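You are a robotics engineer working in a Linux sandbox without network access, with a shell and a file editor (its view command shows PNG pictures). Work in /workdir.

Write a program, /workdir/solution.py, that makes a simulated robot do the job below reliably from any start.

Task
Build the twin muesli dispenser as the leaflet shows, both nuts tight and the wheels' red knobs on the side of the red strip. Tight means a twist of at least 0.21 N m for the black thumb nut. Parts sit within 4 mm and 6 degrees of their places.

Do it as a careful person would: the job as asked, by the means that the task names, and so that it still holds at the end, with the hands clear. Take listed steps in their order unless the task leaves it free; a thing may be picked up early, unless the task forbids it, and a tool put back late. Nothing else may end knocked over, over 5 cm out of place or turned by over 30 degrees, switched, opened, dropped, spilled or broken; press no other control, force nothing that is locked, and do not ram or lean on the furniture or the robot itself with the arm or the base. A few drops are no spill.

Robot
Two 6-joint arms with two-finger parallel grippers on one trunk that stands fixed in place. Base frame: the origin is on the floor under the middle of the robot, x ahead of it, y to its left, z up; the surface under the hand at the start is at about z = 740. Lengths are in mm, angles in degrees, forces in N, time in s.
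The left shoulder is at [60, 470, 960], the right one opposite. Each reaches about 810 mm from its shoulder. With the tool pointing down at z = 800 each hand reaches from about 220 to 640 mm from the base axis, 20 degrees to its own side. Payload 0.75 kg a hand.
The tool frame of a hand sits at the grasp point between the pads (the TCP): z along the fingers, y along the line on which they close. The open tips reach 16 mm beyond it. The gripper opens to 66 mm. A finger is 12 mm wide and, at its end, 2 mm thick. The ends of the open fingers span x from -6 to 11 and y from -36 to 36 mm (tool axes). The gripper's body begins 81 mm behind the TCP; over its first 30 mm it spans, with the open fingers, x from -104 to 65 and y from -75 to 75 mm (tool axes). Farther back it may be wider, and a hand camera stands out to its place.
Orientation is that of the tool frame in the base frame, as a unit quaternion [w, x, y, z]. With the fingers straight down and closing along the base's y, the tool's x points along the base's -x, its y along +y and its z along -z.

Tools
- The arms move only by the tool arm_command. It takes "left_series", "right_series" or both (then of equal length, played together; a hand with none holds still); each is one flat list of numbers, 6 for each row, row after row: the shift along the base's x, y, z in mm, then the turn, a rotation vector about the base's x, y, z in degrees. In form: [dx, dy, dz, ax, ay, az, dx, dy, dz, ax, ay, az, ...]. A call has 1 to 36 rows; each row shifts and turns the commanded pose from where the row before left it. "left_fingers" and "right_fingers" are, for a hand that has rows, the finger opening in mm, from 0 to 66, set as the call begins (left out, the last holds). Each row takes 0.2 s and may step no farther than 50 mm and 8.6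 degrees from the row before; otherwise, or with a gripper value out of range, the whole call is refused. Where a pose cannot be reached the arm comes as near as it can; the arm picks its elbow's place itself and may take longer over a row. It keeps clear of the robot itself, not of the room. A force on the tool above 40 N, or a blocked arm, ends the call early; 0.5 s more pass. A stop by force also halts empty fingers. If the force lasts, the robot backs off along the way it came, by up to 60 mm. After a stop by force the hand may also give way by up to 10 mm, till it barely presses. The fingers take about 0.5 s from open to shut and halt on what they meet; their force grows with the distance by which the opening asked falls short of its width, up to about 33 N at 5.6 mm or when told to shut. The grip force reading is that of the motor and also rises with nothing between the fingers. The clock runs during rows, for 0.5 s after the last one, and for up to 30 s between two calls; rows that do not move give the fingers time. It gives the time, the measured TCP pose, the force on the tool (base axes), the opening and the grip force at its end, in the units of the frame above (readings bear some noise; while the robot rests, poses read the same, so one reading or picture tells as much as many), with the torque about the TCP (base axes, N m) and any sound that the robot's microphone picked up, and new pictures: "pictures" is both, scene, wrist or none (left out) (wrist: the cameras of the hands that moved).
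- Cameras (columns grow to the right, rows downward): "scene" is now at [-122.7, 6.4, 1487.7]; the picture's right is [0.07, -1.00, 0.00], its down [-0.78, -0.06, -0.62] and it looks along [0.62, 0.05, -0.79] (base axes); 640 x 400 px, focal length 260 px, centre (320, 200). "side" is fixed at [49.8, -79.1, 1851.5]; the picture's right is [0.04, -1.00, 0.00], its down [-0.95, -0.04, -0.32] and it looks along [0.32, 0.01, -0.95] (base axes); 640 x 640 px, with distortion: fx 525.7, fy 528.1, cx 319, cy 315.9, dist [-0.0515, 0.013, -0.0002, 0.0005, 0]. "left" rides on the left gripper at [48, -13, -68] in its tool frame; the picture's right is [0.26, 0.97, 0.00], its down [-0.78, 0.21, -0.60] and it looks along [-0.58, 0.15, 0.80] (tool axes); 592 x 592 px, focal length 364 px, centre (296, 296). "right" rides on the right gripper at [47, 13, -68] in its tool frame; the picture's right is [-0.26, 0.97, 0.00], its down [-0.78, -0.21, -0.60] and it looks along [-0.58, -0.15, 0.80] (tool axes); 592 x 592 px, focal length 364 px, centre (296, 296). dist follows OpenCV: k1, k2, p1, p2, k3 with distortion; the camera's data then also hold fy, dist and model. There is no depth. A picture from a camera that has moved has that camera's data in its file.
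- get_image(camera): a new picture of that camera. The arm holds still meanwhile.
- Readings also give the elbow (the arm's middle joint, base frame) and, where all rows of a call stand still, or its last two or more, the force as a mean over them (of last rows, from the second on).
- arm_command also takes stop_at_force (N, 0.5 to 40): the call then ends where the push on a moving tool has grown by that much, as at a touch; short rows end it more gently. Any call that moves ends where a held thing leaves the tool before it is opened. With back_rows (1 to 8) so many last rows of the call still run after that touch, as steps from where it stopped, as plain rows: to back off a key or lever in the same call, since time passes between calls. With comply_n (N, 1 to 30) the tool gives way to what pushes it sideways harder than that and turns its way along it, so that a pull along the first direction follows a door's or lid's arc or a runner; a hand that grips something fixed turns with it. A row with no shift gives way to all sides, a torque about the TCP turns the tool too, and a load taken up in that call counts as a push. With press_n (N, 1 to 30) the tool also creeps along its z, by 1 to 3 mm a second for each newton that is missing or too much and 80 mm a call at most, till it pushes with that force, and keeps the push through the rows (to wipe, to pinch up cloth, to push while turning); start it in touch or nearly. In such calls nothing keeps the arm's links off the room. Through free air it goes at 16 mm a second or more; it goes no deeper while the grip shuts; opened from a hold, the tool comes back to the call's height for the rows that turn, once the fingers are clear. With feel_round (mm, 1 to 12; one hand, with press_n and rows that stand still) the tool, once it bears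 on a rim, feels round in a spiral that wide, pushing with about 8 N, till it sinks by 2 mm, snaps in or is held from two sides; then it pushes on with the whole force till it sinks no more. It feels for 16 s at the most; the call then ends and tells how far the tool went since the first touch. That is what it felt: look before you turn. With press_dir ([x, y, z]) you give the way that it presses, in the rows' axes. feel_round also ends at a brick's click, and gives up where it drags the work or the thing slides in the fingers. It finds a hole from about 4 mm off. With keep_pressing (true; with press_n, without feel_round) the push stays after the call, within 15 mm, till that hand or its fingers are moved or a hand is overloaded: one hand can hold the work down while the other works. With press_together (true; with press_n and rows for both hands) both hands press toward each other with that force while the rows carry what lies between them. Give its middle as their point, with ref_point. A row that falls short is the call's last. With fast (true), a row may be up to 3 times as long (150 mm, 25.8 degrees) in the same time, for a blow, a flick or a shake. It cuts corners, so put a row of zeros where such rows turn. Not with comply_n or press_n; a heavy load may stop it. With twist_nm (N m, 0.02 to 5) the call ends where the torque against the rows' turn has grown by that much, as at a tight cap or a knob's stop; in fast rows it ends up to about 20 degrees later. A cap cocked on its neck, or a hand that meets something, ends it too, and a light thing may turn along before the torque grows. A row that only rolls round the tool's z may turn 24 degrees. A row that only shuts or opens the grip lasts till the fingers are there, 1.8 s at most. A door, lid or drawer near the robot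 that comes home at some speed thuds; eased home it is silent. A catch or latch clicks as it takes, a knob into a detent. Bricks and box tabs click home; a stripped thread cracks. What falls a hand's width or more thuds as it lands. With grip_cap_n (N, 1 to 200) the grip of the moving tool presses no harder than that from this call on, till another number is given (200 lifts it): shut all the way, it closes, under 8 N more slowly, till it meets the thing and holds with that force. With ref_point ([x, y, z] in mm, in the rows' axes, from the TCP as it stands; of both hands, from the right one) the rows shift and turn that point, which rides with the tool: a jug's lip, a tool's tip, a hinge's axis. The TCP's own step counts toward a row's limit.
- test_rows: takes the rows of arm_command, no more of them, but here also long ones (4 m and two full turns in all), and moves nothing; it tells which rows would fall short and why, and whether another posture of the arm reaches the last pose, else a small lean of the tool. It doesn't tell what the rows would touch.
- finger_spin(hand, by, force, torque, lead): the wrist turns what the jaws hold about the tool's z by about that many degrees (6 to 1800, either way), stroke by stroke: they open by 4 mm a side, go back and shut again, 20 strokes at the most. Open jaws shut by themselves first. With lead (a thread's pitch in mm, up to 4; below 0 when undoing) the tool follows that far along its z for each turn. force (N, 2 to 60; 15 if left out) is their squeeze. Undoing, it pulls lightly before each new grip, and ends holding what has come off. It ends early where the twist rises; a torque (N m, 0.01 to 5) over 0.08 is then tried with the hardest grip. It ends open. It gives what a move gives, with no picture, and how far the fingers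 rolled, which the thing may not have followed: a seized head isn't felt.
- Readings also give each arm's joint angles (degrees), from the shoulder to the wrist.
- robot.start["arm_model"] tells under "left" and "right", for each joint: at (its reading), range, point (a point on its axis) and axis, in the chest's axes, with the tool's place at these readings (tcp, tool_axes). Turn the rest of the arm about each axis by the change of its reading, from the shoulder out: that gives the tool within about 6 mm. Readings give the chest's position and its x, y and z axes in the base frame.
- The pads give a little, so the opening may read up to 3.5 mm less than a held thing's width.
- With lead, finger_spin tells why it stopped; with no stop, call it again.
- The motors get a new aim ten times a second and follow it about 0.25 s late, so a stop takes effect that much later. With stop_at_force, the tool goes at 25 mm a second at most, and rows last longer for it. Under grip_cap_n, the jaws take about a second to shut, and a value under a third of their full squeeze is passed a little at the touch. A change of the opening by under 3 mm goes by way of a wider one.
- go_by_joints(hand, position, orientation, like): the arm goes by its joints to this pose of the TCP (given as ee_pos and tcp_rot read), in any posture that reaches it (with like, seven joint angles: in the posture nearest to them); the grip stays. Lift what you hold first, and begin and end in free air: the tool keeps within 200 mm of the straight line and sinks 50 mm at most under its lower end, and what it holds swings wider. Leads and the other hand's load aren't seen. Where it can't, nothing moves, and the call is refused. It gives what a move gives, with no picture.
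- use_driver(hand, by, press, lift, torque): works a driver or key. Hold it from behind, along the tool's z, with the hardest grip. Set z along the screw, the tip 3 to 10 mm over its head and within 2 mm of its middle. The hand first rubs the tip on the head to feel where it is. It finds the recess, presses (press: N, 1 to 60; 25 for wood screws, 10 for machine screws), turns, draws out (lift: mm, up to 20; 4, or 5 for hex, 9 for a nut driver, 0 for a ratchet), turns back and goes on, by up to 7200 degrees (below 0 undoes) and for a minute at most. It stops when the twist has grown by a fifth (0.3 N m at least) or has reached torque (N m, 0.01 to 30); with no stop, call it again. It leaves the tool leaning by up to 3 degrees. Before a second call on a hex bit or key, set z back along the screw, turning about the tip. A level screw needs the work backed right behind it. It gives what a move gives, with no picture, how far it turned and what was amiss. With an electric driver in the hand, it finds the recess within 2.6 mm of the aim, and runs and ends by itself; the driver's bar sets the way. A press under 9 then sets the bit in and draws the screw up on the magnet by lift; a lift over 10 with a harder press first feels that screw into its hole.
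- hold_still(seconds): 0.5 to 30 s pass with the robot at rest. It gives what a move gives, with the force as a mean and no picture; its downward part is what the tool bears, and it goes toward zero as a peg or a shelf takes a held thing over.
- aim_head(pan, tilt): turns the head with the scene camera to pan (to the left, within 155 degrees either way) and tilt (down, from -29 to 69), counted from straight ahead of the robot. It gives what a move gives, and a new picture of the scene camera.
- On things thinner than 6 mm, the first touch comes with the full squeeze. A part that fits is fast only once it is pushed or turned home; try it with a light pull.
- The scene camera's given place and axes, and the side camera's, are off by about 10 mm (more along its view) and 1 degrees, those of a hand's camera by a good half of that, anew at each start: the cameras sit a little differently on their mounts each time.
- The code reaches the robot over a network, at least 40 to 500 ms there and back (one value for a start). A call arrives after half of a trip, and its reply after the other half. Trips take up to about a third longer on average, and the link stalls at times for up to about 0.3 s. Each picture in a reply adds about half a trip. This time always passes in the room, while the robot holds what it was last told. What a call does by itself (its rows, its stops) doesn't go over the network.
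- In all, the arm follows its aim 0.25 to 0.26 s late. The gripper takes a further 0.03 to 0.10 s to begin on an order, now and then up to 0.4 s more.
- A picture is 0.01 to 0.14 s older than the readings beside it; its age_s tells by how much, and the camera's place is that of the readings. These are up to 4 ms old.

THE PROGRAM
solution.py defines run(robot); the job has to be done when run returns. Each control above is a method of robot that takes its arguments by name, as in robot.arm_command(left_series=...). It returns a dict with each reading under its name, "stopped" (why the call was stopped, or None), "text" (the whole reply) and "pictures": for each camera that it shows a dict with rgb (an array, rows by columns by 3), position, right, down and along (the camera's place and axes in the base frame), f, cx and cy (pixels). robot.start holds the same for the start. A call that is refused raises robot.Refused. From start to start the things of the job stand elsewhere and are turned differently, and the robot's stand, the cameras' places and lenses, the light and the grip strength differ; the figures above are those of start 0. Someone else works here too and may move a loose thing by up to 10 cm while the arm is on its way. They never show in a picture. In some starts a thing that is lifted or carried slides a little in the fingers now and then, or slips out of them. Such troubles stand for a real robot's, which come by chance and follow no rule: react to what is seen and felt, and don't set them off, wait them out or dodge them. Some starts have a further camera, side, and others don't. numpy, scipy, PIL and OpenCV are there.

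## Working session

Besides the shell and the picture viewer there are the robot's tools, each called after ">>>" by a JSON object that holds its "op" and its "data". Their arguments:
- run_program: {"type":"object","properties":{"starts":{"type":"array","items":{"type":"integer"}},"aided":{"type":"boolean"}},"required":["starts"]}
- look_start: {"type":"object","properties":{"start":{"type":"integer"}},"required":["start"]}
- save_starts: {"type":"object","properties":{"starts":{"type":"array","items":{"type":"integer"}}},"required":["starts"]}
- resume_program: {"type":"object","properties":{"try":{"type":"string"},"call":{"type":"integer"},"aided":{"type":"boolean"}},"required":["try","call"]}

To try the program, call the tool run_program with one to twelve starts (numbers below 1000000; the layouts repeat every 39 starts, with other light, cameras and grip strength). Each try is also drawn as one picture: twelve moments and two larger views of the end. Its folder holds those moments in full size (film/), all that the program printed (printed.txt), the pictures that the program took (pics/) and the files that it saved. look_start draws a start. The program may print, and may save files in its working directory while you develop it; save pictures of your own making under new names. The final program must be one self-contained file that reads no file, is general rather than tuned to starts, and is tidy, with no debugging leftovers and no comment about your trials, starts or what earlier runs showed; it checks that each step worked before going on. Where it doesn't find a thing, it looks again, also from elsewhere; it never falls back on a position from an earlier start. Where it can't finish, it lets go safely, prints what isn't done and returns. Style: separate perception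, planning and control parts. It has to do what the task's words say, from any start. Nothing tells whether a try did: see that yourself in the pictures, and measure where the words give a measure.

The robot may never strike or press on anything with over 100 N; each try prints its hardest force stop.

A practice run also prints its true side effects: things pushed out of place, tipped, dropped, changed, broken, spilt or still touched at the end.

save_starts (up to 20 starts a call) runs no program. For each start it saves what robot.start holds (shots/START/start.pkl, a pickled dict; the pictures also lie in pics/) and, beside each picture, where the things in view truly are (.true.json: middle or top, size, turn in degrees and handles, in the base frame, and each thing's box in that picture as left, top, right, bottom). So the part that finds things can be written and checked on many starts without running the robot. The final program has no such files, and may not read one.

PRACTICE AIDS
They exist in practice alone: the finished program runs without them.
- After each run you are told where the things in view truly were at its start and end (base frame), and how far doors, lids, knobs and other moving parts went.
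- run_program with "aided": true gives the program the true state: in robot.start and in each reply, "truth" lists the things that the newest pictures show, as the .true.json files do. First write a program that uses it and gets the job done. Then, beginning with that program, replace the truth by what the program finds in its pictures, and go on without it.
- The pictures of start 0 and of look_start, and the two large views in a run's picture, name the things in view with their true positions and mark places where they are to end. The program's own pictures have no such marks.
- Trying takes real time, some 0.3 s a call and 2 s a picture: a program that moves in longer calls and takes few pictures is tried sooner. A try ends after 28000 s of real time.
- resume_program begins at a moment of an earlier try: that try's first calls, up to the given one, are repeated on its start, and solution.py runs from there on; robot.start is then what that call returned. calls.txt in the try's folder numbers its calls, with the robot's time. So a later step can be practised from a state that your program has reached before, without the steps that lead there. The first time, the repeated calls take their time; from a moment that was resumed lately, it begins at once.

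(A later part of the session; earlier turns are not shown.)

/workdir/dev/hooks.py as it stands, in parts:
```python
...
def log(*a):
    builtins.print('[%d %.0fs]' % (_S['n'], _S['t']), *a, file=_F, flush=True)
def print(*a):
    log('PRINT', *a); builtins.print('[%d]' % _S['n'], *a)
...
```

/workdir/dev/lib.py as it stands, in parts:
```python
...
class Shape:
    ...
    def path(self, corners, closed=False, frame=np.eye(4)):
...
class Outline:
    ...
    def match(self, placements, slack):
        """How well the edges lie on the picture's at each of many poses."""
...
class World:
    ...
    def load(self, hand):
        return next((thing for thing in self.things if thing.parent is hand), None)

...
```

```bash
cd /workdir && for s in 1 2 3; do echo == $s; grep -E "SCREW|TWIST" runs/013_start$s/log.txt | awk 'NR>14 && NR<50' | cut -c1-120; done; grep -E "SCREW|TWIST|PRINT" runs/013_start1/log.txt | tail -12 | cut -c1-120
```

```text
== 1
[163 623s]   SCREW 72 pace 2.0 limit 0.24 -> roll 70.5 twist 0.07 T 0.12 0.33 0.11
[164 633s]   SCREW 72 pace 2.0 limit 0.23 -> roll 71.4 twist 0.06 T 0.02 0.08 0.07
[170 660s]   SCREW 72 pace 2.0 limit 0.30 -> roll 71.7 twist 0.04 T -0.03 -0.09 0.03
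[171 670s]   SCREW 72 pace 2.0 limit 0.26 -> roll 71.0 twist 0.06 T 0.03 -0.07 0.06
[172 678s]   SCREW 72 pace 2.0 limit 0.24 -> roll 32.2 twist 0.01 T -0.09 -0.32 -0.02
[173 680s]   SCREW 72 pace 2.0 limit 0.29 -> roll 1.2 twist -0.11 T -0.16 -0.29 -0.14
[174 682s]   SCREW 72 pace 2.0 limit 0.30 -> roll 1.4 twist -0.14 T -0.15 -0.01 -0.15
[175 684s]   SCREW 72 pace 2.0 limit 0.30 -> roll 1.4 twist -0.06 T 0.01 -0.09 -0.07
[176 686s]   SCREW 72 pace 2.0 limit 0.30 -> roll 0.8 twist -0.10 T -0.18 -0.34 -0.13
[177 689s]   SCREW 72 pace 2.0 limit 0.30 -> roll 1.0 twist -0.13 T -0.06 0.09 -0.13
[178 691s]   SCREW 72 pace 2.0 limit 0.30 -> roll 0.7 twist -0.10 T -0.06 -0.05 -0.11
[179 694s]   SCREW 72 pace 2.0 limit 0.30 -> roll 0.5 twist -0.10 T -0.08 0.10 -0.10
[180 696s]   SCREW 72 pace 2.0 limit 0.30 -> roll 0.9 twist -0.07 T -0.18 -0.10 -0.09
[181 699s]   SCREW 72 pace 2.0 limit 0.30 -> roll 0.9 twist -0.04 T -0.17 -0.16 -0.06
[182 701s]   SCREW 72 pace 2.0 limit 0.30 -> roll 0.2 twist -0.05 T -0.17 -0.13 -0.07
[183 703s]   SCREW 72 pace 2.0 limit 0.30 -> roll 0.8 twist -0.06 T -0.13 -0.14 -0.08
[189 722s]   SCREW 72 pace 2.0 limit 0.24 -> roll 1.8 twist -0.19 T -0.25 -0.22 -0.22
[190 724s]   SCREW 72 pace 2.0 limit 0.30 -> roll 0.4 twist -0.08 T -0.10 -0.17 -0.09
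[191 726s]   SCREW 72 pace 2.0 limit 0.30 -> roll 0.5 twist -0.05 T -0.23 -0.33 -0.08
[192 729s]   SCREW 72 pace 2.0 limit 0.30 -> roll 1.0 twist -0.11 T 0.03 0.01 -0.11
[193 731s]   SCREW 72 pace 2.0 limit 0.30 -> roll 0.6 twist -0.07 T -0.08 -0.07 -0.08
[194 733s]   SCREW 72 pace 2.0 limit 0.30 -> roll 0.6 twist -0.08 T -0.04 0.07 -0.08
[195 736s]   SCREW 72 pace 2.0 limit 0.30 -> roll 0.2 twist -0.06 T -0.09 -0.05 -0.07
[196 738s]   SCREW 72 pace 2.0 limit 0.30 -> roll 0.6 twist -0.06 T -0.05 0.01 -0.06
[197 740s]   SCREW 72 pace 2.0 limit 0.30 -> roll 0.6 twist -0.07 T -0.08 -0.04 -0.08
[198 742s]   SCREW 72 pace 2.0 limit 0.30 -> roll 0.7 twist -0.13 T -0.01 -0.02 -0.13
[199 745s]   SCREW 72 pace 2.0 limit 0.30 -> roll 0.8 twist -0.11 T 0.06 0.13 -0.10
[200 747s]   SCREW 72 pace 2.0 limit 0.30 -> roll 0.6 twist -0.14 T 0.04 0.11 -0.13
[201 749s]   SCREW 72 pace 2.0 limit 0.30 -> roll 0.9 twist -0.10 T 0.05 0.13 -0.09
[202 751s]   SCREW 72 pace 2.0 limit 0.30 -> roll 1.2 twist -0.13 T 0.03 0.13 -0.12
[207 763s]   SCREW 72 pace 2.0 limit 0.30 -> roll 2.4 twist -0.17 T -0.15 -0.18 -0.19
[208 765s]   SCREW 72 pace 2.0 limit 0.30 -> roll 0.8 twist -0.09 T -0.06 0.05 -0.09
[209 767s]   SCREW 72 pace 2.0 limit 0.30 -> roll 0.5 twist -0.07 T -0.08 -0.09 -0.08
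[210 770s]   SCREW 72 pace 2.0 limit 0.30 -> roll 0.7 twist -0.05 T -0.24 -0.29 -0.08
[211 772s]   SCREW 72 pace 2.0 limit 0.30 -> roll 0.3 twist -0.07 T -0.05 0.03 -0.07
== 2
[154 555s]   SCREW 72 pace 2.0 limit 0.24 -> roll 71.1 twist 0.05 T 0.28 0.31 0.05
[155 566s]   SCREW 72 pace 2.0 limit 0.25 -> roll 72.6 twist 0.01 T -0.17 -0.12 0.01
[162 594s]   SCREW 72 pace 2.0 limit 0.30 -> roll 71.4 twist 0.07 T -0.03 0.23 0.06
[163 603s]   SCREW 72 pace 2.0 limit 0.23 -> roll 71.1 twist 0.06 T 0.00 -0.14 0.06
[164 614s]   SCREW 72 pace 2.0 limit 0.24 -> roll 53.6 twist -0.06 T -0.08 0.09 -0.06
[165 616s]   SCREW 72 pace 2.0 limit 0.30 -> roll 1.1 twist -0.13 T 0.09 0.06 -0.13
[166 618s]   SCREW 72 pace 2.0 limit 0.30 -> roll 0.5 twist -0.04 T 0.07 0.19 -0.04
[167 620s]   SCREW 72 pace 2.0 limit 0.30 -> roll 0.6 twist -0.02 T -0.04 0.02 -0.02
[168 622s]   SCREW 72 pace 2.0 limit 0.30 -> roll 0.9 twist -0.12 T -0.10 -0.11 -0.12
[169 624s]   SCREW 72 pace 2.0 limit 0.30 -> roll 0.5 twist -0.04 T -0.06 0.07 -0.04
[170 626s]   SCREW 72 pace 2.0 limit 0.30 -> roll 1.1 twist -0.08 T -0.07 0.08 -0.08
[171 629s]   SCREW 72 pace 2.0 limit 0.30 -> roll 0.7 twist -0.12 T -0.09 0.04 -0.12
[172 630s]   SCREW 72 pace 2.0 limit 0.30 -> roll 0.3 twist -0.06 T 0.14 0.24 -0.07
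[173 632s]   SCREW 72 pace 2.0 limit 0.30 -> roll 0.3 twist 0.01 T -0.10 -0.08 0.01
[174 634s]   SCREW 72 pace 2.0 limit 0.29 -> roll 0.2 twist -0.05 T 0.09 0.15 -0.05
[175 636s]   SCREW 72 pace 2.0 limit 0.30 -> roll 0.7 twist -0.08 T 0.08 0.12 -0.08
[180 655s]   SCREW 72 pace 2.0 limit 0.29 -> roll 19.4 twist -0.01 T 0.04 -0.10 -0.01
[181 657s]   SCREW 72 pace 2.0 limit 0.30 -> roll 1.5 twist -0.12 T -0.07 0.04 -0.12
[182 659s]   SCREW 72 pace 2.0 limit 0.30 -> roll 0.5 twist -0.03 T 0.11 0.23 -0.04
[183 661s]   SCREW 72 pace 2.0 limit 0.30 -> roll 0.7 twist -0.06 T 0.04 0.07 -0.06
[184 663s]   SCREW 72 pace 2.0 limit 0.30 -> roll 0.4 twist -0.00 T 0.07 -0.06 0.00
[185 665s]   SCREW 72 pace 2.0 limit 0.30 -> roll 0.4 twist -0.03 T -0.03 0.05 -0.03
[186 667s]   SCREW 72 pace 2.0 limit 0.30 -> roll 0.2 twist -0.01 T 0.13 0.14 -0.02
[187 669s]   SCREW 72 pace 2.0 limit 0.30 -> roll 0.5 twist -0.05 T -0.05 -0.07 -0.05
[188 671s]   SCREW 72 pace 2.0 limit 0.30 -> roll 0.6 twist -0.07 T 0.00 -0.04 -0.07
[189 673s]   SCREW 72 pace 2.0 limit 0.30 -> roll 0.6 twist -0.06 T -0.14 -0.04 -0.06
[190 675s]   SCREW 72 pace 2.0 limit 0.30 -> roll 0.6 twist -0.09 T 0.14 0.13 -0.10
[191 677s]   SCREW 72 pace 2.0 limit 0.30 -> roll 0.5 twist -0.02 T -0.04 0.05 -0.02
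[192 679s]   SCREW 72 pace 2.0 limit 0.30 -> roll 0.6 twist -0.00 T -0.09 0.01 0.00
[193 681s]   SCREW 72 pace 2.0 limit 0.30 -> roll 0.0 twist 0.02 T -0.11 -0.08 0.02
[200 698s]   SCREW 72 pace 2.0 limit 0.29 -> roll 21.4 twist -0.05 T 0.12 0.10 -0.05
[201 700s]   SCREW 72 pace 2.0 limit 0.30 -> roll 1.4 twist -0.18 T -0.01 0.06 -0.18
[202 702s]   SCREW 72 pace 2.0 limit 0.30 -> roll 0.5 twist -0.02 T 0.09 0.27 -0.03
[203 704s]   SCREW 72 pace 2.0 limit 0.30 -> roll 0.8 twist -0.05 T -0.09 -0.04 -0.05
[204 706s]   SCREW 72 pace 2.0 limit 0.30 -> roll 0.4 twist -0.03 T 0.11 0.14 -0.03
== 3
[155 597s]   SCREW 72 pace 2.0 limit 0.30 -> roll 71.7 twist 0.08 T 0.23 0.09 0.07
[156 608s]   SCREW 72 pace 2.0 limit 0.22 -> roll 71.2 twist 0.10 T -0.02 -0.20 0.10
[157 615s]   SCREW 72 pace 2.0 limit 0.20 -> roll 29.6 twist -0.20 T -0.06 -0.16 -0.20
[158 620s]   SCREW 72 pace 2.0 limit 0.30 -> roll 22.2 twist -0.04 T -0.13 -0.17 -0.04
[159 623s]   SCREW 72 pace 2.0 limit 0.30 -> roll 2.7 twist -0.21 T -0.06 -0.01 -0.21
[160 625s]   SCREW 72 pace 2.0 limit 0.30 -> roll 1.5 twist -0.16 T -0.10 -0.11 -0.16
[161 628s]   SCREW 72 pace 2.0 limit 0.30 -> roll 1.7 twist -0.21 T -0.01 0.14 -0.21
[162 631s]   SCREW 72 pace 2.0 limit 0.30 -> roll 0.5 twist -0.13 T -0.26 -0.25 -0.12
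[163 633s]   SCREW 72 pace 2.0 limit 0.30 -> roll 1.4 twist -0.19 T -0.02 -0.07 -0.19
[164 635s]   SCREW 72 pace 2.0 limit 0.30 -> roll 0.9 twist -0.15 T -0.24 -0.39 -0.15
[165 638s]   SCREW 72 pace 2.0 limit 0.30 -> roll 1.0 twist -0.16 T -0.28 -0.23 -0.15
[166 640s]   SCREW 72 pace 2.0 limit 0.30 -> roll 1.0 twist -0.19 T 0.03 0.03 -0.19
[167 642s]   SCREW 72 pace 2.0 limit 0.30 -> roll 0.9 twist -0.08 T -0.09 -0.10 -0.08
[168 645s]   SCREW 72 pace 2.0 limit 0.30 -> roll 0.7 twist -0.09 T -0.02 -0.05 -0.09
[175 674s]   SCREW 72 pace 2.0 limit 0.30 -> roll 51.5 twist -0.07 T -0.20 -0.25 -0.06
[176 676s]   SCREW 72 pace 2.0 limit 0.30 -> roll 2.3 twist -0.23 T -0.24 -0.29 -0.22
[177 678s]   SCREW 72 pace 2.0 limit 0.30 -> roll 1.6 twist -0.16 T -0.10 -0.22 -0.16
[178 681s]   SCREW 72 pace 2.0 limit 0.30 -> roll 1.5 twist -0.22 T -0.19 -0.30 -0.21
[179 683s]   SCREW 72 pace 2.0 limit 0.30 -> roll 2.0 twist -0.17 T -0.11 -0.26 -0.17
[180 685s]   SCREW 72 pace 2.0 limit 0.30 -> roll 1.4 twist -0.14 T -0.14 -0.26 -0.14
[181 687s]   SCREW 72 pace 2.0 limit 0.30 -> roll 0.9 twist -0.11 T -0.10 -0.21 -0.11
[182 689s]   SCREW 72 pace 2.0 limit 0.30 -> roll 1.2 twist -0.23 T -0.18 -0.30 -0.22
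[183 691s]   SCREW 72 pace 2.0 limit 0.30 -> roll 1.7 twist -0.18 T -0.14 -0.23 -0.18
[184 693s]   SCREW 72 pace 2.0 limit 0.30 -> roll 0.9 twist -0.19 T -0.21 -0.27 -0.18
[185 695s]   SCREW 72 pace 2.0 limit 0.30 -> roll 1.3 twist -0.14 T -0.17 -0.21 -0.13
[186 697s]   SCREW 72 pace 2.0 limit 0.30 -> roll 1.4 twist -0.20 T -0.12 -0.17 -0.20
[187 699s]   SCREW 72 pace 2.0 limit 0.30 -> roll 1.0 twist -0.15 T -0.19 -0.18 -0.14
[188 701s]   SCREW 72 pace 2.0 limit 0.30 -> roll 0.7 twist -0.08 T -0.19 -0.26 -0.07
[195 722s]   SCREW 72 pace 2.0 limit 0.26 -> roll 21.6 twist -0.17 T -0.09 -0.12 -0.17
[196 724s]   SCREW 72 pace 2.0 limit 0.30 -> roll 1.5 twist -0.18 T -0.19 -0.08 -0.17
[197 727s]   SCREW 72 pace 2.0 limit 0.30 -> roll 1.0 twist -0.08 T -0.09 -0.29 -0.08
[198 729s]   SCREW 72 pace 2.0 limit 0.30 -> roll 0.5 twist -0.06 T 0.05 -0.14 -0.06
[199 731s]   SCREW 72 pace 2.0 limit 0.30 -> roll 0.1 twist 0.01 T 0.01 0.02 0.01
[200 733s]   SCREW 72 pace 2.0 limit 0.29 -> roll 0.3 twist -0.07 T -0.06 -0.17 -0.07
[201 736s]   SCREW 72 pace 2.0 limit 0.30 -> roll 0.2 twist 0.04 T 0.20 0.20 0.03
[1390 3776s]   SCREW 72 pace 2.0 limit 0.30 -> roll 1.6 twist -0.08 T 0.09 0.19 -0.07
[1391 3778s]   SCREW 72 pace 2.0 limit 0.30 -> roll 0.8 twist -0.08 T 0.01 0.29 -0.08
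[1392 3780s]   SCREW 72 pace 2.0 limit 0.30 -> roll 0.6 twist -0.08 T 0.10 0.06 -0.07
[1393 3782s]   SCREW 72 pace 2.0 limit 0.30 -> roll 0.8 twist -0.11 T 0.06 0.20 -0.11
[1394 3788s]   SCREW 72 pace 2.0 limit 0.30 -> roll 17.9 twist 0.00 T 0.09 0.10 0.01
[1401 3815s]   SCREW 72 pace 2.0 limit 0.28 -> roll 69.1 twist 0.53 T -0.50 -0.24 0.50
[1404 3818s]   TWIST 0.483
[1406 3822s] PRINT Setback: the left arm fell short of its aim.
[1409 3826s] PRINT Setback: the robot refused a call (row 1 steps farther than a row can; nothing moved).
[1410 3826s] PRINT Setback: the robot refused a call (row 1 steps farther than a row can; nothing moved).
[1411 3826s] PRINT Setback: the robot refused a call (row 1 steps farther than a row can; nothing moved).
[1411 3826s] PRINT Not done: the nut at -135 mm along the base, the nut at +135 mm along the base, the chamber at -50 mm
```

```bash
cd /workdir && ls runs/013_start1 | grep -v "^o[0-9]" | head -30; cat runs/013_start1/*.txt | grep -v "^\[" | grep -iE "nut|mov|went|turn" | head -10 | cut -c1-400; ls runs/013_start1/pics | head; du -sh runs; df -h /workdir | tail -1
```

```text
calls.txt
film
film.png
log.txt
pics
printed.txt
servo.pkl
solution.py
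state000.bin
state013.bin
state028.bin
state040.bin
state058.bin
state073.bin
state089.bin
state110.bin
state1406.bin
state1409.bin
state1410.bin
truth.pkl
000_left.json
000_left.png
000_right.json
000_right.png
000_scene.json
000_scene.png
000_side.json
000_side.png
006_scene.json
006_scene.png
4.0G	runs
/dev/vda        252G  5.9G   76G   8% /
```

```bash
cd /workdir && grep -h "heard" runs/013_start*/log.txt | cut -c1-250 | head; python - <<'E'
import pickle,re
for s in (1,2,3,22):
    T=pickle.load(open(f'/workdir/runs/013_start{s}/truth.pkl','rb'))
    L={}
    for l in open(f'/workdir/runs/013_start{s}/log.txt'):
        m=re.match(r'\[(\d+) \d+s\]   SCREW (.*) T ',l)
        if m: L[int(m.group(1))]=m.group(2)
    print('==',s); first=True; k=0
    for n in sorted(T):
        if n in L:
            nuts=[t for t in T[n] if 'nut' in t['name'] and t['centre'][2]>800]
            if nuts and first: print(nuts[0]); first=False
            k+=1
            if k<48 or k%60==0 or n>=max(L)-8: print(n,L[n],[(t['centre'][2],t['yaw']) for t in nuts])
    if s==2: break
E
```

```text
== 1
{'name': 'black thumb nut', 'centre': [470.0, 80.0, 859.0], 'size': [30.0, 30.0, 17.0], 'yaw': -53.0, 'tilt': 0, 'foot_top_z': [851.0, 868.0]}
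117 252 pace 7.0 limit 0.30 -> roll 251.2 twist 0.03 [(859.0, -53.0)]
118 36 pace 7.0 limit 0.27 -> roll 35.7 twist 0.05 [(859.0, -88.0)]
124 252 pace 7.0 limit 0.26 -> roll 251.4 twist 0.02 [(858.0, 19.0)]
125 36 pace 7.0 limit 0.28 -> roll 35.6 twist 0.03 [(858.0, -17.0)]
131 252 pace 7.0 limit 0.30 -> roll 251.3 twist 0.03 [(857.0, 95.0)]
132 36 pace 7.0 limit 0.27 -> roll 35.7 twist 0.02 [(857.0, 60.0)]
140 252 pace 7.0 limit 0.29 -> roll 251.0 twist 0.05 [(856.0, 170.0)]
141 36 pace 7.0 limit 0.25 -> roll 35.5 twist 0.08 [(856.0, 134.0)]
146 252 pace 7.0 limit 0.30 -> roll 251.2 twist 0.07 [(855.0, -121.0)]
147 36 pace 7.0 limit 0.23 -> roll 35.7 twist 0.04 [(855.0, -160.0)]
153 252 pace 7.0 limit 0.27 -> roll 251.1 twist 0.05 [(854.0, -50.0)]
154 37 pace 2.0 limit 0.25 -> roll 36.1 twist 0.02 [(854.0, -85.0)]
161 72 pace 2.0 limit 0.29 -> roll 71.8 twist 0.01 [(854.0, -157.0)]
162 72 pace 2.0 limit 0.29 -> roll 70.9 twist 0.06 [(853.0, 131.0)]
163 72 pace 2.0 limit 0.24 -> roll 70.5 twist 0.07 [(853.0, 58.0)]
164 72 pace 2.0 limit 0.23 -> roll 71.4 twist 0.06 [(853.0, -14.0)]
170 72 pace 2.0 limit 0.30 -> roll 71.7 twist 0.04 [(853.0, -83.0)]
171 72 pace 2.0 limit 0.26 -> roll 71.0 twist 0.06 [(852.0, -153.0)]
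172 72 pace 2.0 limit 0.24 -> roll 32.2 twist 0.01 [(852.0, 178.0)]
173 72 pace 2.0 limit 0.29 -> roll 1.2 twist -0.11 [(852.0, 177.0)]
174 72 pace 2.0 limit 0.30 -> roll 1.4 twist -0.14 [(852.0, 176.0)]
175 72 pace 2.0 limit 0.30 -> roll 1.4 twist -0.06 [(852.0, 175.0)]
176 72 pace 2.0 limit 0.30 -> roll 0.8 twist -0.10 [(852.0, 174.0)]
177 72 pace 2.0 limit 0.30 -> roll 1.0 twist -0.13 [(852.0, 173.0)]
178 72 pace 2.0 limit 0.30 -> roll 0.7 twist -0.10 [(852.0, 172.0)]
179 72 pace 2.0 limit 0.30 -> roll 0.5 twist -0.10 [(852.0, 172.0)]
180 72 pace 2.0 limit 0.30 -> roll 0.9 twist -0.07 [(852.0, 172.0)]
181 72 pace 2.0 limit 0.30 -> roll 0.9 twist -0.04 [(852.0, 172.0)]
182 72 pace 2.0 limit 0.30 -> roll 0.2 twist -0.05 [(852.0, 172.0)]
183 72 pace 2.0 limit 0.30 -> roll 0.8 twist -0.06 [(852.0, 171.0)]
189 72 pace 2.0 limit 0.24 -> roll 1.8 twist -0.19 [(852.0, 171.0)]
190 72 pace 2.0 limit 0.30 -> roll 0.4 twist -0.08 [(852.0, 171.0)]
191 72 pace 2.0 limit 0.30 -> roll 0.5 twist -0.05 [(852.0, 171.0)]
192 72 pace 2.0 limit 0.30 -> roll 1.0 twist -0.11 [(852.0, 171.0)]
193 72 pace 2.0 limit 0.30 -> roll 0.6 twist -0.07 [(852.0, 171.0)]
194 72 pace 2.0 limit 0.30 -> roll 0.6 twist -0.08 [(852.0, 171.0)]
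195 72 pace 2.0 limit 0.30 -> roll 0.2 twist -0.06 [(852.0, 171.0)]
196 72 pace 2.0 limit 0.30 -> roll 0.6 twist -0.06 [(852.0, 170.0)]
197 72 pace 2.0 limit 0.30 -> roll 0.6 twist -0.07 [(852.0, 170.0)]
198 72 pace 2.0 limit 0.30 -> roll 0.7 twist -0.13 [(852.0, 170.0)]
199 72 pace 2.0 limit 0.30 -> roll 0.8 twist -0.11 [(852.0, 170.0)]
200 72 pace 2.0 limit 0.30 -> roll 0.6 twist -0.14 [(852.0, 170.0)]
201 72 pace 2.0 limit 0.30 -> roll 0.9 twist -0.10 [(852.0, 170.0)]
202 72 pace 2.0 limit 0.30 -> roll 1.2 twist -0.13 [(852.0, 170.0)]
207 72 pace 2.0 limit 0.30 -> roll 2.4 twist -0.17 [(852.0, 170.0)]
208 72 pace 2.0 limit 0.30 -> roll 0.8 twist -0.09 [(852.0, 170.0)]
209 72 pace 2.0 limit 0.30 -> roll 0.5 twist -0.07 [(852.0, 170.0)]
226 72 pace 2.0 limit 0.30 -> roll 1.1 twist -0.15 [(852.0, 169.0)]
305 72 pace 2.0 limit 0.30 -> roll 0.4 twist -0.09 [(852.0, 165.0)]
386 72 pace 2.0 limit 0.30 -> roll 1.0 twist -0.11 [(852.0, 161.0)]
468 72 pace 2.0 limit 0.30 -> roll 0.2 twist -0.05 [(852.0, 158.0)]
549 72 pace 2.0 limit 0.30 -> roll 0.7 twist -0.11 [(852.0, 156.0)]
634 72 pace 2.0 limit 0.30 -> roll 2.5 twist -0.08 [(852.0, 108.0)]
715 72 pace 2.0 limit 0.30 -> roll 1.2 twist -0.15 [(852.0, 108.0)]
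802 72 pace 2.0 limit 0.30 -> roll 0.3 twist -0.08 [(852.0, 83.0)]
883 72 pace 2.0 limit 0.30 -> roll 0.1 twist -0.08 [(852.0, 84.0)]
965 72 pace 2.0 limit 0.30 -> roll 0.1 twist -0.04 [(852.0, 84.0)]
1051 72 pace 2.0 limit 0.30 -> roll 0.3 twist -0.01 [(852.0, 85.0)]
1133 72 pace 2.0 limit 0.30 -> roll 0.0 twist -0.07 [(852.0, 86.0)]
1216 72 pace 2.0 limit 0.30 -> roll 0.5 twist -0.14 [(852.0, 86.0)]
1300 72 pace 2.0 limit 0.30 -> roll 0.9 twist -0.18 [(852.0, 87.0)]
1389 72 pace 2.0 limit 0.30 -> roll 1.7 twist -0.10 [(852.0, 91.0)]
1393 72 pace 2.0 limit 0.30 -> roll 0.8 twist -0.11 [(852.0, 91.0)]
1394 72 pace 2.0 limit 0.30 -> roll 17.9 twist 0.00 [(852.0, 91.0)]
1401 72 pace 2.0 limit 0.28 -> roll 69.1 twist 0.53 [(852.0, 85.0)]
== 2
{'name': 'black thumb nut', 'centre': [422.0, 106.0, 859.0], 'size': [30.0, 30.0, 17.0], 'yaw': 108.0, 'tilt': 0, 'foot_top_z': [851.0, 868.0]}
101 252 pace 7.0 limit 0.30 -> roll 251.4 twist 0.08 [(859.0, 108.0)]
102 36 pace 7.0 limit 0.22 -> roll 36.0 twist 0.05 [(859.0, 72.0)]
110 252 pace 7.0 limit 0.30 -> roll 251.7 twist -0.01 [(858.0, -176.0)]
111 36 pace 7.0 limit 0.30 -> roll 35.8 twist 0.01 [(858.0, 149.0)]
119 252 pace 7.0 limit 0.30 -> roll 251.9 twist 0.01 [(857.0, -101.0)]
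120 36 pace 7.0 limit 0.29 -> roll 35.9 twist 0.03 [(857.0, -137.0)]
125 252 pace 7.0 limit 0.26 -> roll 251.6 twist 0.05 [(856.0, -34.0)]
126 36 pace 7.0 limit 0.25 -> roll 36.3 twist 0.03 [(856.0, -71.0)]
134 252 pace 7.0 limit 0.30 -> roll 251.0 twist 0.06 [(855.0, 39.0)]
135 37 pace 7.0 limit 0.24 -> roll 36.7 twist -0.00 [(855.0, 3.0)]
143 252 pace 7.0 limit 0.30 -> roll 251.3 twist 0.07 [(854.0, 111.0)]
144 37 pace 2.0 limit 0.23 -> roll 35.9 twist 0.06 [(854.0, 75.0)]
152 72 pace 2.0 limit 0.26 -> roll 72.3 twist 0.07 [(854.0, 6.0)]
153 72 pace 2.0 limit 0.23 -> roll 71.1 twist 0.06 [(853.0, -66.0)]
154 72 pace 2.0 limit 0.24 -> roll 71.1 twist 0.05 [(853.0, -137.0)]
155 72 pace 2.0 limit 0.25 -> roll 72.6 twist 0.01 [(853.0, 151.0)]
162 72 pace 2.0 limit 0.30 -> roll 71.4 twist 0.07 [(853.0, 80.0)]
163 72 pace 2.0 limit 0.23 -> roll 71.1 twist 0.06 [(852.0, 9.0)]
164 72 pace 2.0 limit 0.24 -> roll 53.6 twist -0.06 [(852.0, -26.0)]
165 72 pace 2.0 limit 0.30 -> roll 1.1 twist -0.13 [(852.0, -27.0)]
166 72 pace 2.0 limit 0.30 -> roll 0.5 twist -0.04 [(852.0, -27.0)]
167 72 pace 2.0 limit 0.30 -> roll 0.6 twist -0.02 [(852.0, -27.0)]
168 72 pace 2.0 limit 0.30 -> roll 0.9 twist -0.12 [(852.0, -28.0)]
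169 72 pace 2.0 limit 0.30 -> roll 0.5 twist -0.04 [(852.0, -28.0)]
170 72 pace 2.0 limit 0.30 -> roll 1.1 twist -0.08 [(852.0, -29.0)]
171 72 pace 2.0 limit 0.30 -> roll 0.7 twist -0.12 [(852.0, -29.0)]
172 72 pace 2.0 limit 0.30 -> roll 0.3 twist -0.06 [(852.0, -29.0)]
173 72 pace 2.0 limit 0.30 -> roll 0.3 twist 0.01 [(852.0, -29.0)]
174 72 pace 2.0 limit 0.29 -> roll 0.2 twist -0.05 [(852.0, -29.0)]
175 72 pace 2.0 limit 0.30 -> roll 0.7 twist -0.08 [(852.0, -30.0)]
180 72 pace 2.0 limit 0.29 -> roll 19.4 twist -0.01 [(852.0, -30.0)]
181 72 pace 2.0 limit 0.30 -> roll 1.5 twist -0.12 [(852.0, -30.0)]
182 72 pace 2.0 limit 0.30 -> roll 0.5 twist -0.03 [(852.0, -30.0)]
183 72 pace 2.0 limit 0.30 -> roll 0.7 twist -0.06 [(852.0, -30.0)]
184 72 pace 2.0 limit 0.30 -> roll 0.4 twist -0.00 [(852.0, -30.0)]
185 72 pace 2.0 limit 0.30 -> roll 0.4 twist -0.03 [(852.0, -31.0)]
186 72 pace 2.0 limit 0.30 -> roll 0.2 twist -0.01 [(852.0, -31.0)]
187 72 pace 2.0 limit 0.30 -> roll 0.5 twist -0.05 [(852.0, -31.0)]
188 72 pace 2.0 limit 0.30 -> roll 0.6 twist -0.07 [(852.0, -31.0)]
189 72 pace 2.0 limit 0.30 -> roll 0.6 twist -0.06 [(852.0, -31.0)]
190 72 pace 2.0 limit 0.30 -> roll 0.6 twist -0.09 [(852.0, -31.0)]
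191 72 pace 2.0 limit 0.30 -> roll 0.5 twist -0.02 [(852.0, -32.0)]
192 72 pace 2.0 limit 0.30 -> roll 0.6 twist -0.00 [(852.0, -32.0)]
193 72 pace 2.0 limit 0.30 -> roll 0.0 twist 0.02 [(852.0, -32.0)]
200 72 pace 2.0 limit 0.29 -> roll 21.4 twist -0.05 [(852.0, -32.0)]
201 72 pace 2.0 limit 0.30 -> roll 1.4 twist -0.18 [(852.0, -32.0)]
202 72 pace 2.0 limit 0.30 -> roll 0.5 twist -0.02 [(852.0, -32.0)]
219 72 pace 2.0 limit 0.30 -> roll 1.1 twist -0.12 [(852.0, -34.0)]
299 72 pace 2.0 limit 0.30 -> roll 0.8 twist -0.10 [(852.0, -38.0)]
377 72 pace 2.0 limit 0.30 -> roll 0.6 twist -0.05 [(852.0, -40.0)]
455 72 pace 2.0 limit 0.30 -> roll 0.3 twist -0.04 [(852.0, -42.0)]
537 72 pace 2.0 limit 0.30 -> roll 1.1 twist -0.14 [(852.0, -43.0)]
615 72 pace 2.0 limit 0.29 -> roll 1.9 twist -0.20 [(852.0, -44.0)]
694 72 pace 2.0 limit 0.30 -> roll 0.5 twist -0.09 [(852.0, -43.0)]
777 72 pace 2.0 limit 0.30 -> roll 1.2 twist -0.14 [(852.0, -43.0)]
855 72 pace 2.0 limit 0.30 -> roll 1.7 twist -0.25 [(852.0, -43.0)]
930 72 pace 2.0 limit 0.30 -> roll 0.8 twist -0.14 [(852.0, -42.0)]
1010 72 pace 2.0 limit 0.30 -> roll 0.5 twist -0.07 [(852.0, -42.0)]
1088 72 pace 2.0 limit 0.30 -> roll 1.6 twist -0.19 [(852.0, -41.0)]
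1170 72 pace 2.0 limit 0.30 -> roll 0.6 twist -0.07 [(852.0, -41.0)]
1252 72 pace 2.0 limit 0.30 -> roll 0.3 twist -0.03 [(852.0, -41.0)]
1339 72 pace 2.0 limit 0.30 -> roll 1.3 twist -0.15 [(852.0, -41.0)]
1420 72 pace 2.0 limit 0.30 -> roll 21.8 twist -0.07 [(852.0, -40.0)]
1502 72 pace 2.0 limit 0.30 -> roll 0.6 twist -0.05 [(852.0, -41.0)]
1584 72 pace 2.0 limit 0.28 -> roll 1.2 twist -0.11 [(852.0, -41.0)]
1673 72 pace 2.0 limit 0.28 -> roll -0.1 twist 0.04 [(852.0, -97.0)]
1715 72 pace 2.0 limit 0.30 -> roll 0.0 twist -0.02 [(852.0, -97.0)]
1716 72 pace 2.0 limit 0.30 -> roll -0.0 twist 0.02 [(852.0, -97.0)]
1717 72 pace 2.0 limit 0.28 -> roll 0.2 twist -0.08 [(852.0, -97.0)]
1718 72 pace 2.0 limit 0.30 -> roll -0.0 twist -0.01 [(852.0, -97.0)]
1719 72 pace 2.0 limit 0.30 -> roll 0.4 twist -0.05 [(852.0, -97.0)]
1720 72 pace 2.0 limit 0.30 -> roll -0.0 twist -0.03 [(852.0, -97.0)]
1721 72 pace 2.0 limit 0.30 -> roll 0.5 twist -0.03 [(852.0, -97.0)]
1722 72 pace 2.0 limit 0.30 -> roll -0.3 twist 0.03 [(852.0, -97.0)]
1723 72 pace 2.0 limit 0.27 -> roll 0.4 twist -0.01 [(852.0, -97.0)]
```

```bash
cd /workdir && python - <<'E'
import glob,os,re,numpy as np
for s in (18,22):
    fs=sorted(glob.glob(f'runs/013_start{s}/o*.jpg'),key=lambda f:int(re.findall(r'o(\d+)',f)[0]))
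    n=np.array([int(re.findall(r'o(\d+)',f)[0]) for f in fs]); t=np.array([os.path.getmtime(f) for f in fs])
    print(s,[(int(n[i]),int(t[i]-t[0])) for i in range(0,len(n),100)],int(t[-1]-t[0]))
    fs=sorted(glob.glob(f'runs/013_start{s}/pics/*.png'),key=lambda f:int(os.path.basename(f).split('_')[0])); t=np.array([os.path.getmtime(f) for f in fs])
    print(s,[(os.path.basename(fs[i]),int(t[i]-t[0])) for i in range(0,len(fs),100)])
E
head -c 600 runs/013_start18/calls.txt; nproc; for s in 1 2 3 6 18 22; do grep -B1 -m1 "torque grew" runs/013_start$s/log.txt | head -1 | grep -o " h [0-9.-]* "; grep SCREW runs/013_start$s/log.txt | awk '{s+=$11; if ($11<$4*0.9) {print s, $0; exit}}' | cut -c1-100; grep -m1 -A1 TIGHTEN runs/013_start$s/log.txt | grep -o " h [0-9.-]* "; done
```

```text
18 [(6, 0), (140, 838), (259, 1858), (365, 2584), (471, 3245), (577, 3940), (682, 4540), (788, 5393), (894, 6241), (999, 7373), (1105, 8431), (1210, 9483), (1316, 10460), (1422, 11394), (1527, 12143), (1633, 12919)] 13198
18 [('000_scene.png', 0), ('160_left.png', 0), ('290_left.png', 0), ('401_left.png', 0), ('511_left.png', 0), ('620_left.png', 0), ('728_left.png', 0), ('837_left.png', 0), ('945_left.png', 0), ('1052_left.png', 0), ('1160_left.png', 0), ('1267_left.png', 0), ('1375_left.png', 0), ('1482_left.png', 0), ('1589_left.png', 0), ('1696_left.png', 0)]
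22 [(6, 0), (136, 867), (244, 1697), (351, 2429), (461, 3119), (568, 3831), (675, 4401), (782, 5238), (888, 6070)] 6292
22 [('000_scene.png', 0), ('154_left.png', 0), ('277_left.png', 0), ('389_left.png', 0), ('504_left.png', 0), ('615_left.png', 0), ('724_left.png', 0), ('834_left.png', 0), ('944_left.png', 0)]
1 2.2 s go_by_joints
2 6.2 s arm_command
3 7.5 s go_by_joints
4 11.6 s arm_command
5 13.2 s aim_head
6 22.4 s arm_command
7 32.0 s arm_command
8 37.2 s arm_command
9 45.3 s arm_command
10 50.0 s arm_command
11 54.9 s arm_command
12 57.5 s arm_command
13 62.2 s arm_command
14 67.3 s arm_command
15 70.5 s arm_command
16 73.7 s arm_command
17 76.2 s arm_command
18 79.1 s arm_command
19 85.4 s arm_command
20 88.4 s arm_command
21 91.2 s arm_command
22 93.6 s arm_command
23 96.6 s arm_command
24 105.0 s arm_command
25 110.8 s arm_command
26 114.0 s arm_command
27 117.4 s arm_command
28 119.9 s arm_2
 h 0.05 
2181 [172 678s]   SCREW 72 pace 2.0 limit 0.24 -> roll 32.2 twist 0.01 T -0.09 -0.32 -0.02
 h 7.49 
 h 0.03 
2208.7 [164 614s]   SCREW 72 pace 2.0 limit 0.24 -> roll 53.6 twist -0.06 T -0.08 0.09 -0.06
 h 7.56 
 h 0.17 
2184.6 [157 615s]   SCREW 72 pace 2.0 limit 0.20 -> roll 29.6 twist -0.20 T -0.06 -0.16 -0.20
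 h 7.34 
 h -0.05 
2271 [186 778s]   SCREW 72 pace 2.0 limit 0.20 -> roll 45.5 twist -0.06 T 0.29 0.20 -0.04
 h 7.59 
 h 0.10 
2205.5 [230 977s]   SCREW 72 pace 2.0 limit 0.24 -> roll 51.1 twist -0.06 T -0.05 0.00 -0.06
 h 7.62 
 h -0.13 
2245.5 [149 595s]   SCREW 72 pace 2.0 limit 0.16 -> roll 19.6 twist -0.10 T 0.24 0.31 -0.09
 h 6.93 
```

```bash
cd /workdir && awk '/PICK yoke/{f=1} f' runs/013_start0/log.txt | cut -c1-230 | head -80
```

```text
[65 254s] PICK yoke right [272.9 -21.7 745. ] lean 0 tilt 10 drop 0.0 q [ 61.8  32.1  92.7   7.5  47.4 -30.5]
[66 257s]  look r yok 0.92/246/1 cha 0.73/232/1 lid 0.89/120/1 bas 0.83/72/1  togo[ -1.8   3.9 -25.9   0.2   0.   -0.1] F[ 3.  4. -1.] op 66.0  0.2s
[67 260s]  look r yok 0.92/241/1 cha 0.64/119/0 lid 0.74/124/0 bas 0.69/35/1  togo[ 0.1 -0.1  0.5  0.2 -0.  -0.1] F[ 4.  5. -2.] op 66.0  0.5s
[69 266s]  look r *yok 0.93/234/2 cha 0.75/266/1 lid 0.90/120/1 bas 0.84/63/0  inhand[-0.2 -0.  -0.6 -0.  -0.3  0. ] F[ 2.  3. -3.] op 57.0  0.6s
[70 271s]  look r *yok 0.92/234/0 bas 0.84/17/0 hop 0.94/316/0 cha 0.82/29/0 pil 0.72/42/0 lid 0.87/64/0 cup 0.75/43/0 whe 0.85/44/0  off[ 0.6  1.1 46.4 -0.1 -0.  -0.1] inhand[-0.2  0.  -0.6 -0.  -0.4  0. ] F[ 6.  6. -0.] op 57.0 
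[71 275s]  look r *yok 0.92/234/0 bas 0.96/12/0 hop 0.96/310/0 cha 0.75/31/0 pil 0.87/19/0 lid 0.90/67/0 cup 0.73/51/0 whe 0.87/43/0  off[-1.  -1.1 33.4 -0.3  0.  -0. ] inhand[-0.2  0.  -0.6  0.  -0.4  0. ] F[ 0.  1. -2.] op 57.0 
[72 277s]  look r *yok 0.94/234/0 bas 0.97/12/0 hop 0.96/314/0 cha 0.80/41/0 pil 0.82/26/0 lid 0.89/68/0 cup 0.69/45/0 whe 0.89/43/0  off[ 0.9  1.4 35.   0.1 -0.3 -0. ] inhand[-0.2  0.  -0.6  0.  -0.4  0. ] F[ 3.  3. -0.] op 57.0 
[73 280s]  look r *yok 0.92/234/0 bas 0.96/13/0 hop 0.97/308/0 cha 0.81/32/0 pil 0.84/25/0 lid 0.90/67/0 cup 0.70/47/0 whe 0.87/44/0  off[-0.2  0.9 34.6  0.  -0.  -0. ] inhand[-0.2  0.1 -0.6 -0.  -0.4  0. ] F[5. 5. 0.] op 57.0  0.
[74 282s]  look r *yok 0.91/234/0 bas 0.96/13/0 hop 0.97/303/0 cha 0.79/36/0 pil 0.86/18/0 lid 0.89/67/0 cup 0.67/48/0 whe 0.87/43/0  off[-0.8  0.3 31.5  0.  -0.   0. ] inhand[-0.2  0.1 -0.6  0.  -0.4  0. ] F[-1.  0. -2.] op 57.0 
[75 286s]  look r *yok 0.93/234/0 hop 0.97/302/0 cha 0.72/36/0 pil 0.90/19/0 lid 0.91/66/0 cup 0.68/52/0 whe 0.85/45/0  off[-0.7  0.1 21.7 -0.2  0.2  0.1] inhand[-0.2  0.1 -0.6 -0.  -0.4  0. ] F[-3. -3. -2.] op 57.0  0.7s
[75 286s]   PRESS yoke to 21.2 r 0.0 -> h 21.7
[76 290s]  look r *yok 0.92/225/7 bas 0.69/17/0 hop 0.98/295/1 cha 0.86/49/1 pil 0.95/18/0 lid 0.91/67/0 cup 0.66/51/0 whe 0.84/46/0  off[-0.6  1.1  9.9  0.3 -0.2  0.1] inhand[-0.2  0.  -0.7  0.  -0.1  0.1] F[-3. -4. 11.] op 57.0 
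[76 290s]   PRESS yoke to -2.5 r 0.0 -> h 9.9
[78 298s]  look r *yok 0.93/224/11 bas 0.70/17/0 hop 0.96/299/0 cha 0.84/50/0 pil 0.96/19/0 lid 0.90/68/0 cup 0.65/50/0 whe 0.84/44/0  off[ 0.4  1.2  9.8  0.3 -0.6 -0. ] inhand[-0.2  0.  -0.8  0.   0.3  0.1] F[-4. -5.  9.] op 57.0
[78 298s]   PRESS yoke to -3.0 r 0.6 -> h 9.8
[80 308s]  look r *yok 0.92/225/12 bas 0.68/17/0 hop 0.96/298/0 cha 0.86/49/0 pil 0.96/18/0 lid 0.91/64/0 cup 0.63/51/0 whe 0.86/50/0  off[ 0.5  1.3  9.6  0.3 -0.4  0. ] inhand[-0.2  0.1 -1.   0.1  0.7  0.1] F[-4. -5. 10.] op 57.0
[80 308s]   PRESS yoke to -3.5 r 0.9 -> h 9.6
[82 319s]  look r *yok 0.92/224/19 bas 0.66/17/0 hop 0.95/300/0 cha 0.78/48/0 pil 0.95/17/0 lid 0.91/66/0 cup 0.63/50/0 whe 0.89/51/0  off[ 0.7  1.5  9.5  0.3 -0.4 -0. ] inhand[-0.2  0.1 -1.2  0.1  0.9  0.1] F[-4. -6. 10.] op 57.0
[82 319s]   PRESS yoke to -4.0 r 1.2 -> h 9.5
[84 331s]  look r WIDE(0.83) *yok 0.93/222/1 bas 0.71/17/0 hop 0.98/295/0 cha 0.82/45/0 pil 0.93/17/0 lid 0.89/63/0 cup 0.62/48/0 whe 0.85/51/0  off[ 0.7  1.  10.   0.1 -0.1 -0. ] inhand[ 0.6  0.1 -3.3  0.1  1.2  0.2] F[-7. -9. 13
[84 331s]   PRESS yoke to -4.5 r 1.5 -> h 10.0
[86 342s]  look r *yok 0.91/218/54 bas 0.57/17/1 hop 0.95/285/0 cha 0.77/45/0 pil 0.91/16/0 lid 0.88/55/0 cup 0.64/46/0 whe 0.85/46/0  off[ 0.7  1.8  8.9  0.3 -0.2  0. ] inhand[ 1.1  0.1 -4.7  0.3  1.4  0.2] F[-6. -7. 13.] op 57.0
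[86 342s]   PRESS yoke to -5.0 r 1.5 -> h 8.9
[88 354s]  look r WIDE(0.72) *yok 0.92/214/1 bas 0.73/17/0 cha 0.83/47/0 hop 0.96/283/1 pil 0.88/15/1 lid 0.91/55/0 cup 0.65/43/0 whe 0.83/44/0  off[ 0.8  1.1  9.9  0.1 -0.4 -0.1] inhand[ 2.1  0.1 -7.8  0.4  1.8  0.3] F[-8. -8. 15
[88 354s]   PRESS yoke to -5.5 r 1.5 -> h 9.9
[90 366s]  look r WIDE(0.60) *yok 0.91/211/2 bas 0.84/26/0 cha 0.82/44/0 hop 0.97/277/0 pil 0.87/13/0 lid 0.86/52/0 cup 0.63/41/0 whe 0.83/36/0  off[ 0.7  1.1 10.   0.1 -0.6 -0. ] inhand[  3.4   0.2 -11.7   0.9   2.3   0.2] F[-4. 
[90 366s]   PRESS yoke to -6.0 r 1.5 -> h 10.0
[90 366s] PRINT Setback: the yoke does not go in.
[90 366s] STATE clear_hands
[91 370s] PRINT Setback: there is no place to put the yoke down.
[91 370s] STATE clear_hands
[91 370s] PRINT Setback: there is no place to put the yoke down.
[91 370s] STATE clear_hands
[91 370s] PRINT Setback: there is no place to put the yoke down.
[91 370s] PRINT Not done: the yoke at +0 mm along the base, the nut at -135 mm along the base, the nut at +135 mm along the base, the chamber at -50 mm along the base, the chamber at +50 mm along the base, the wheel at -50 mm alon
```

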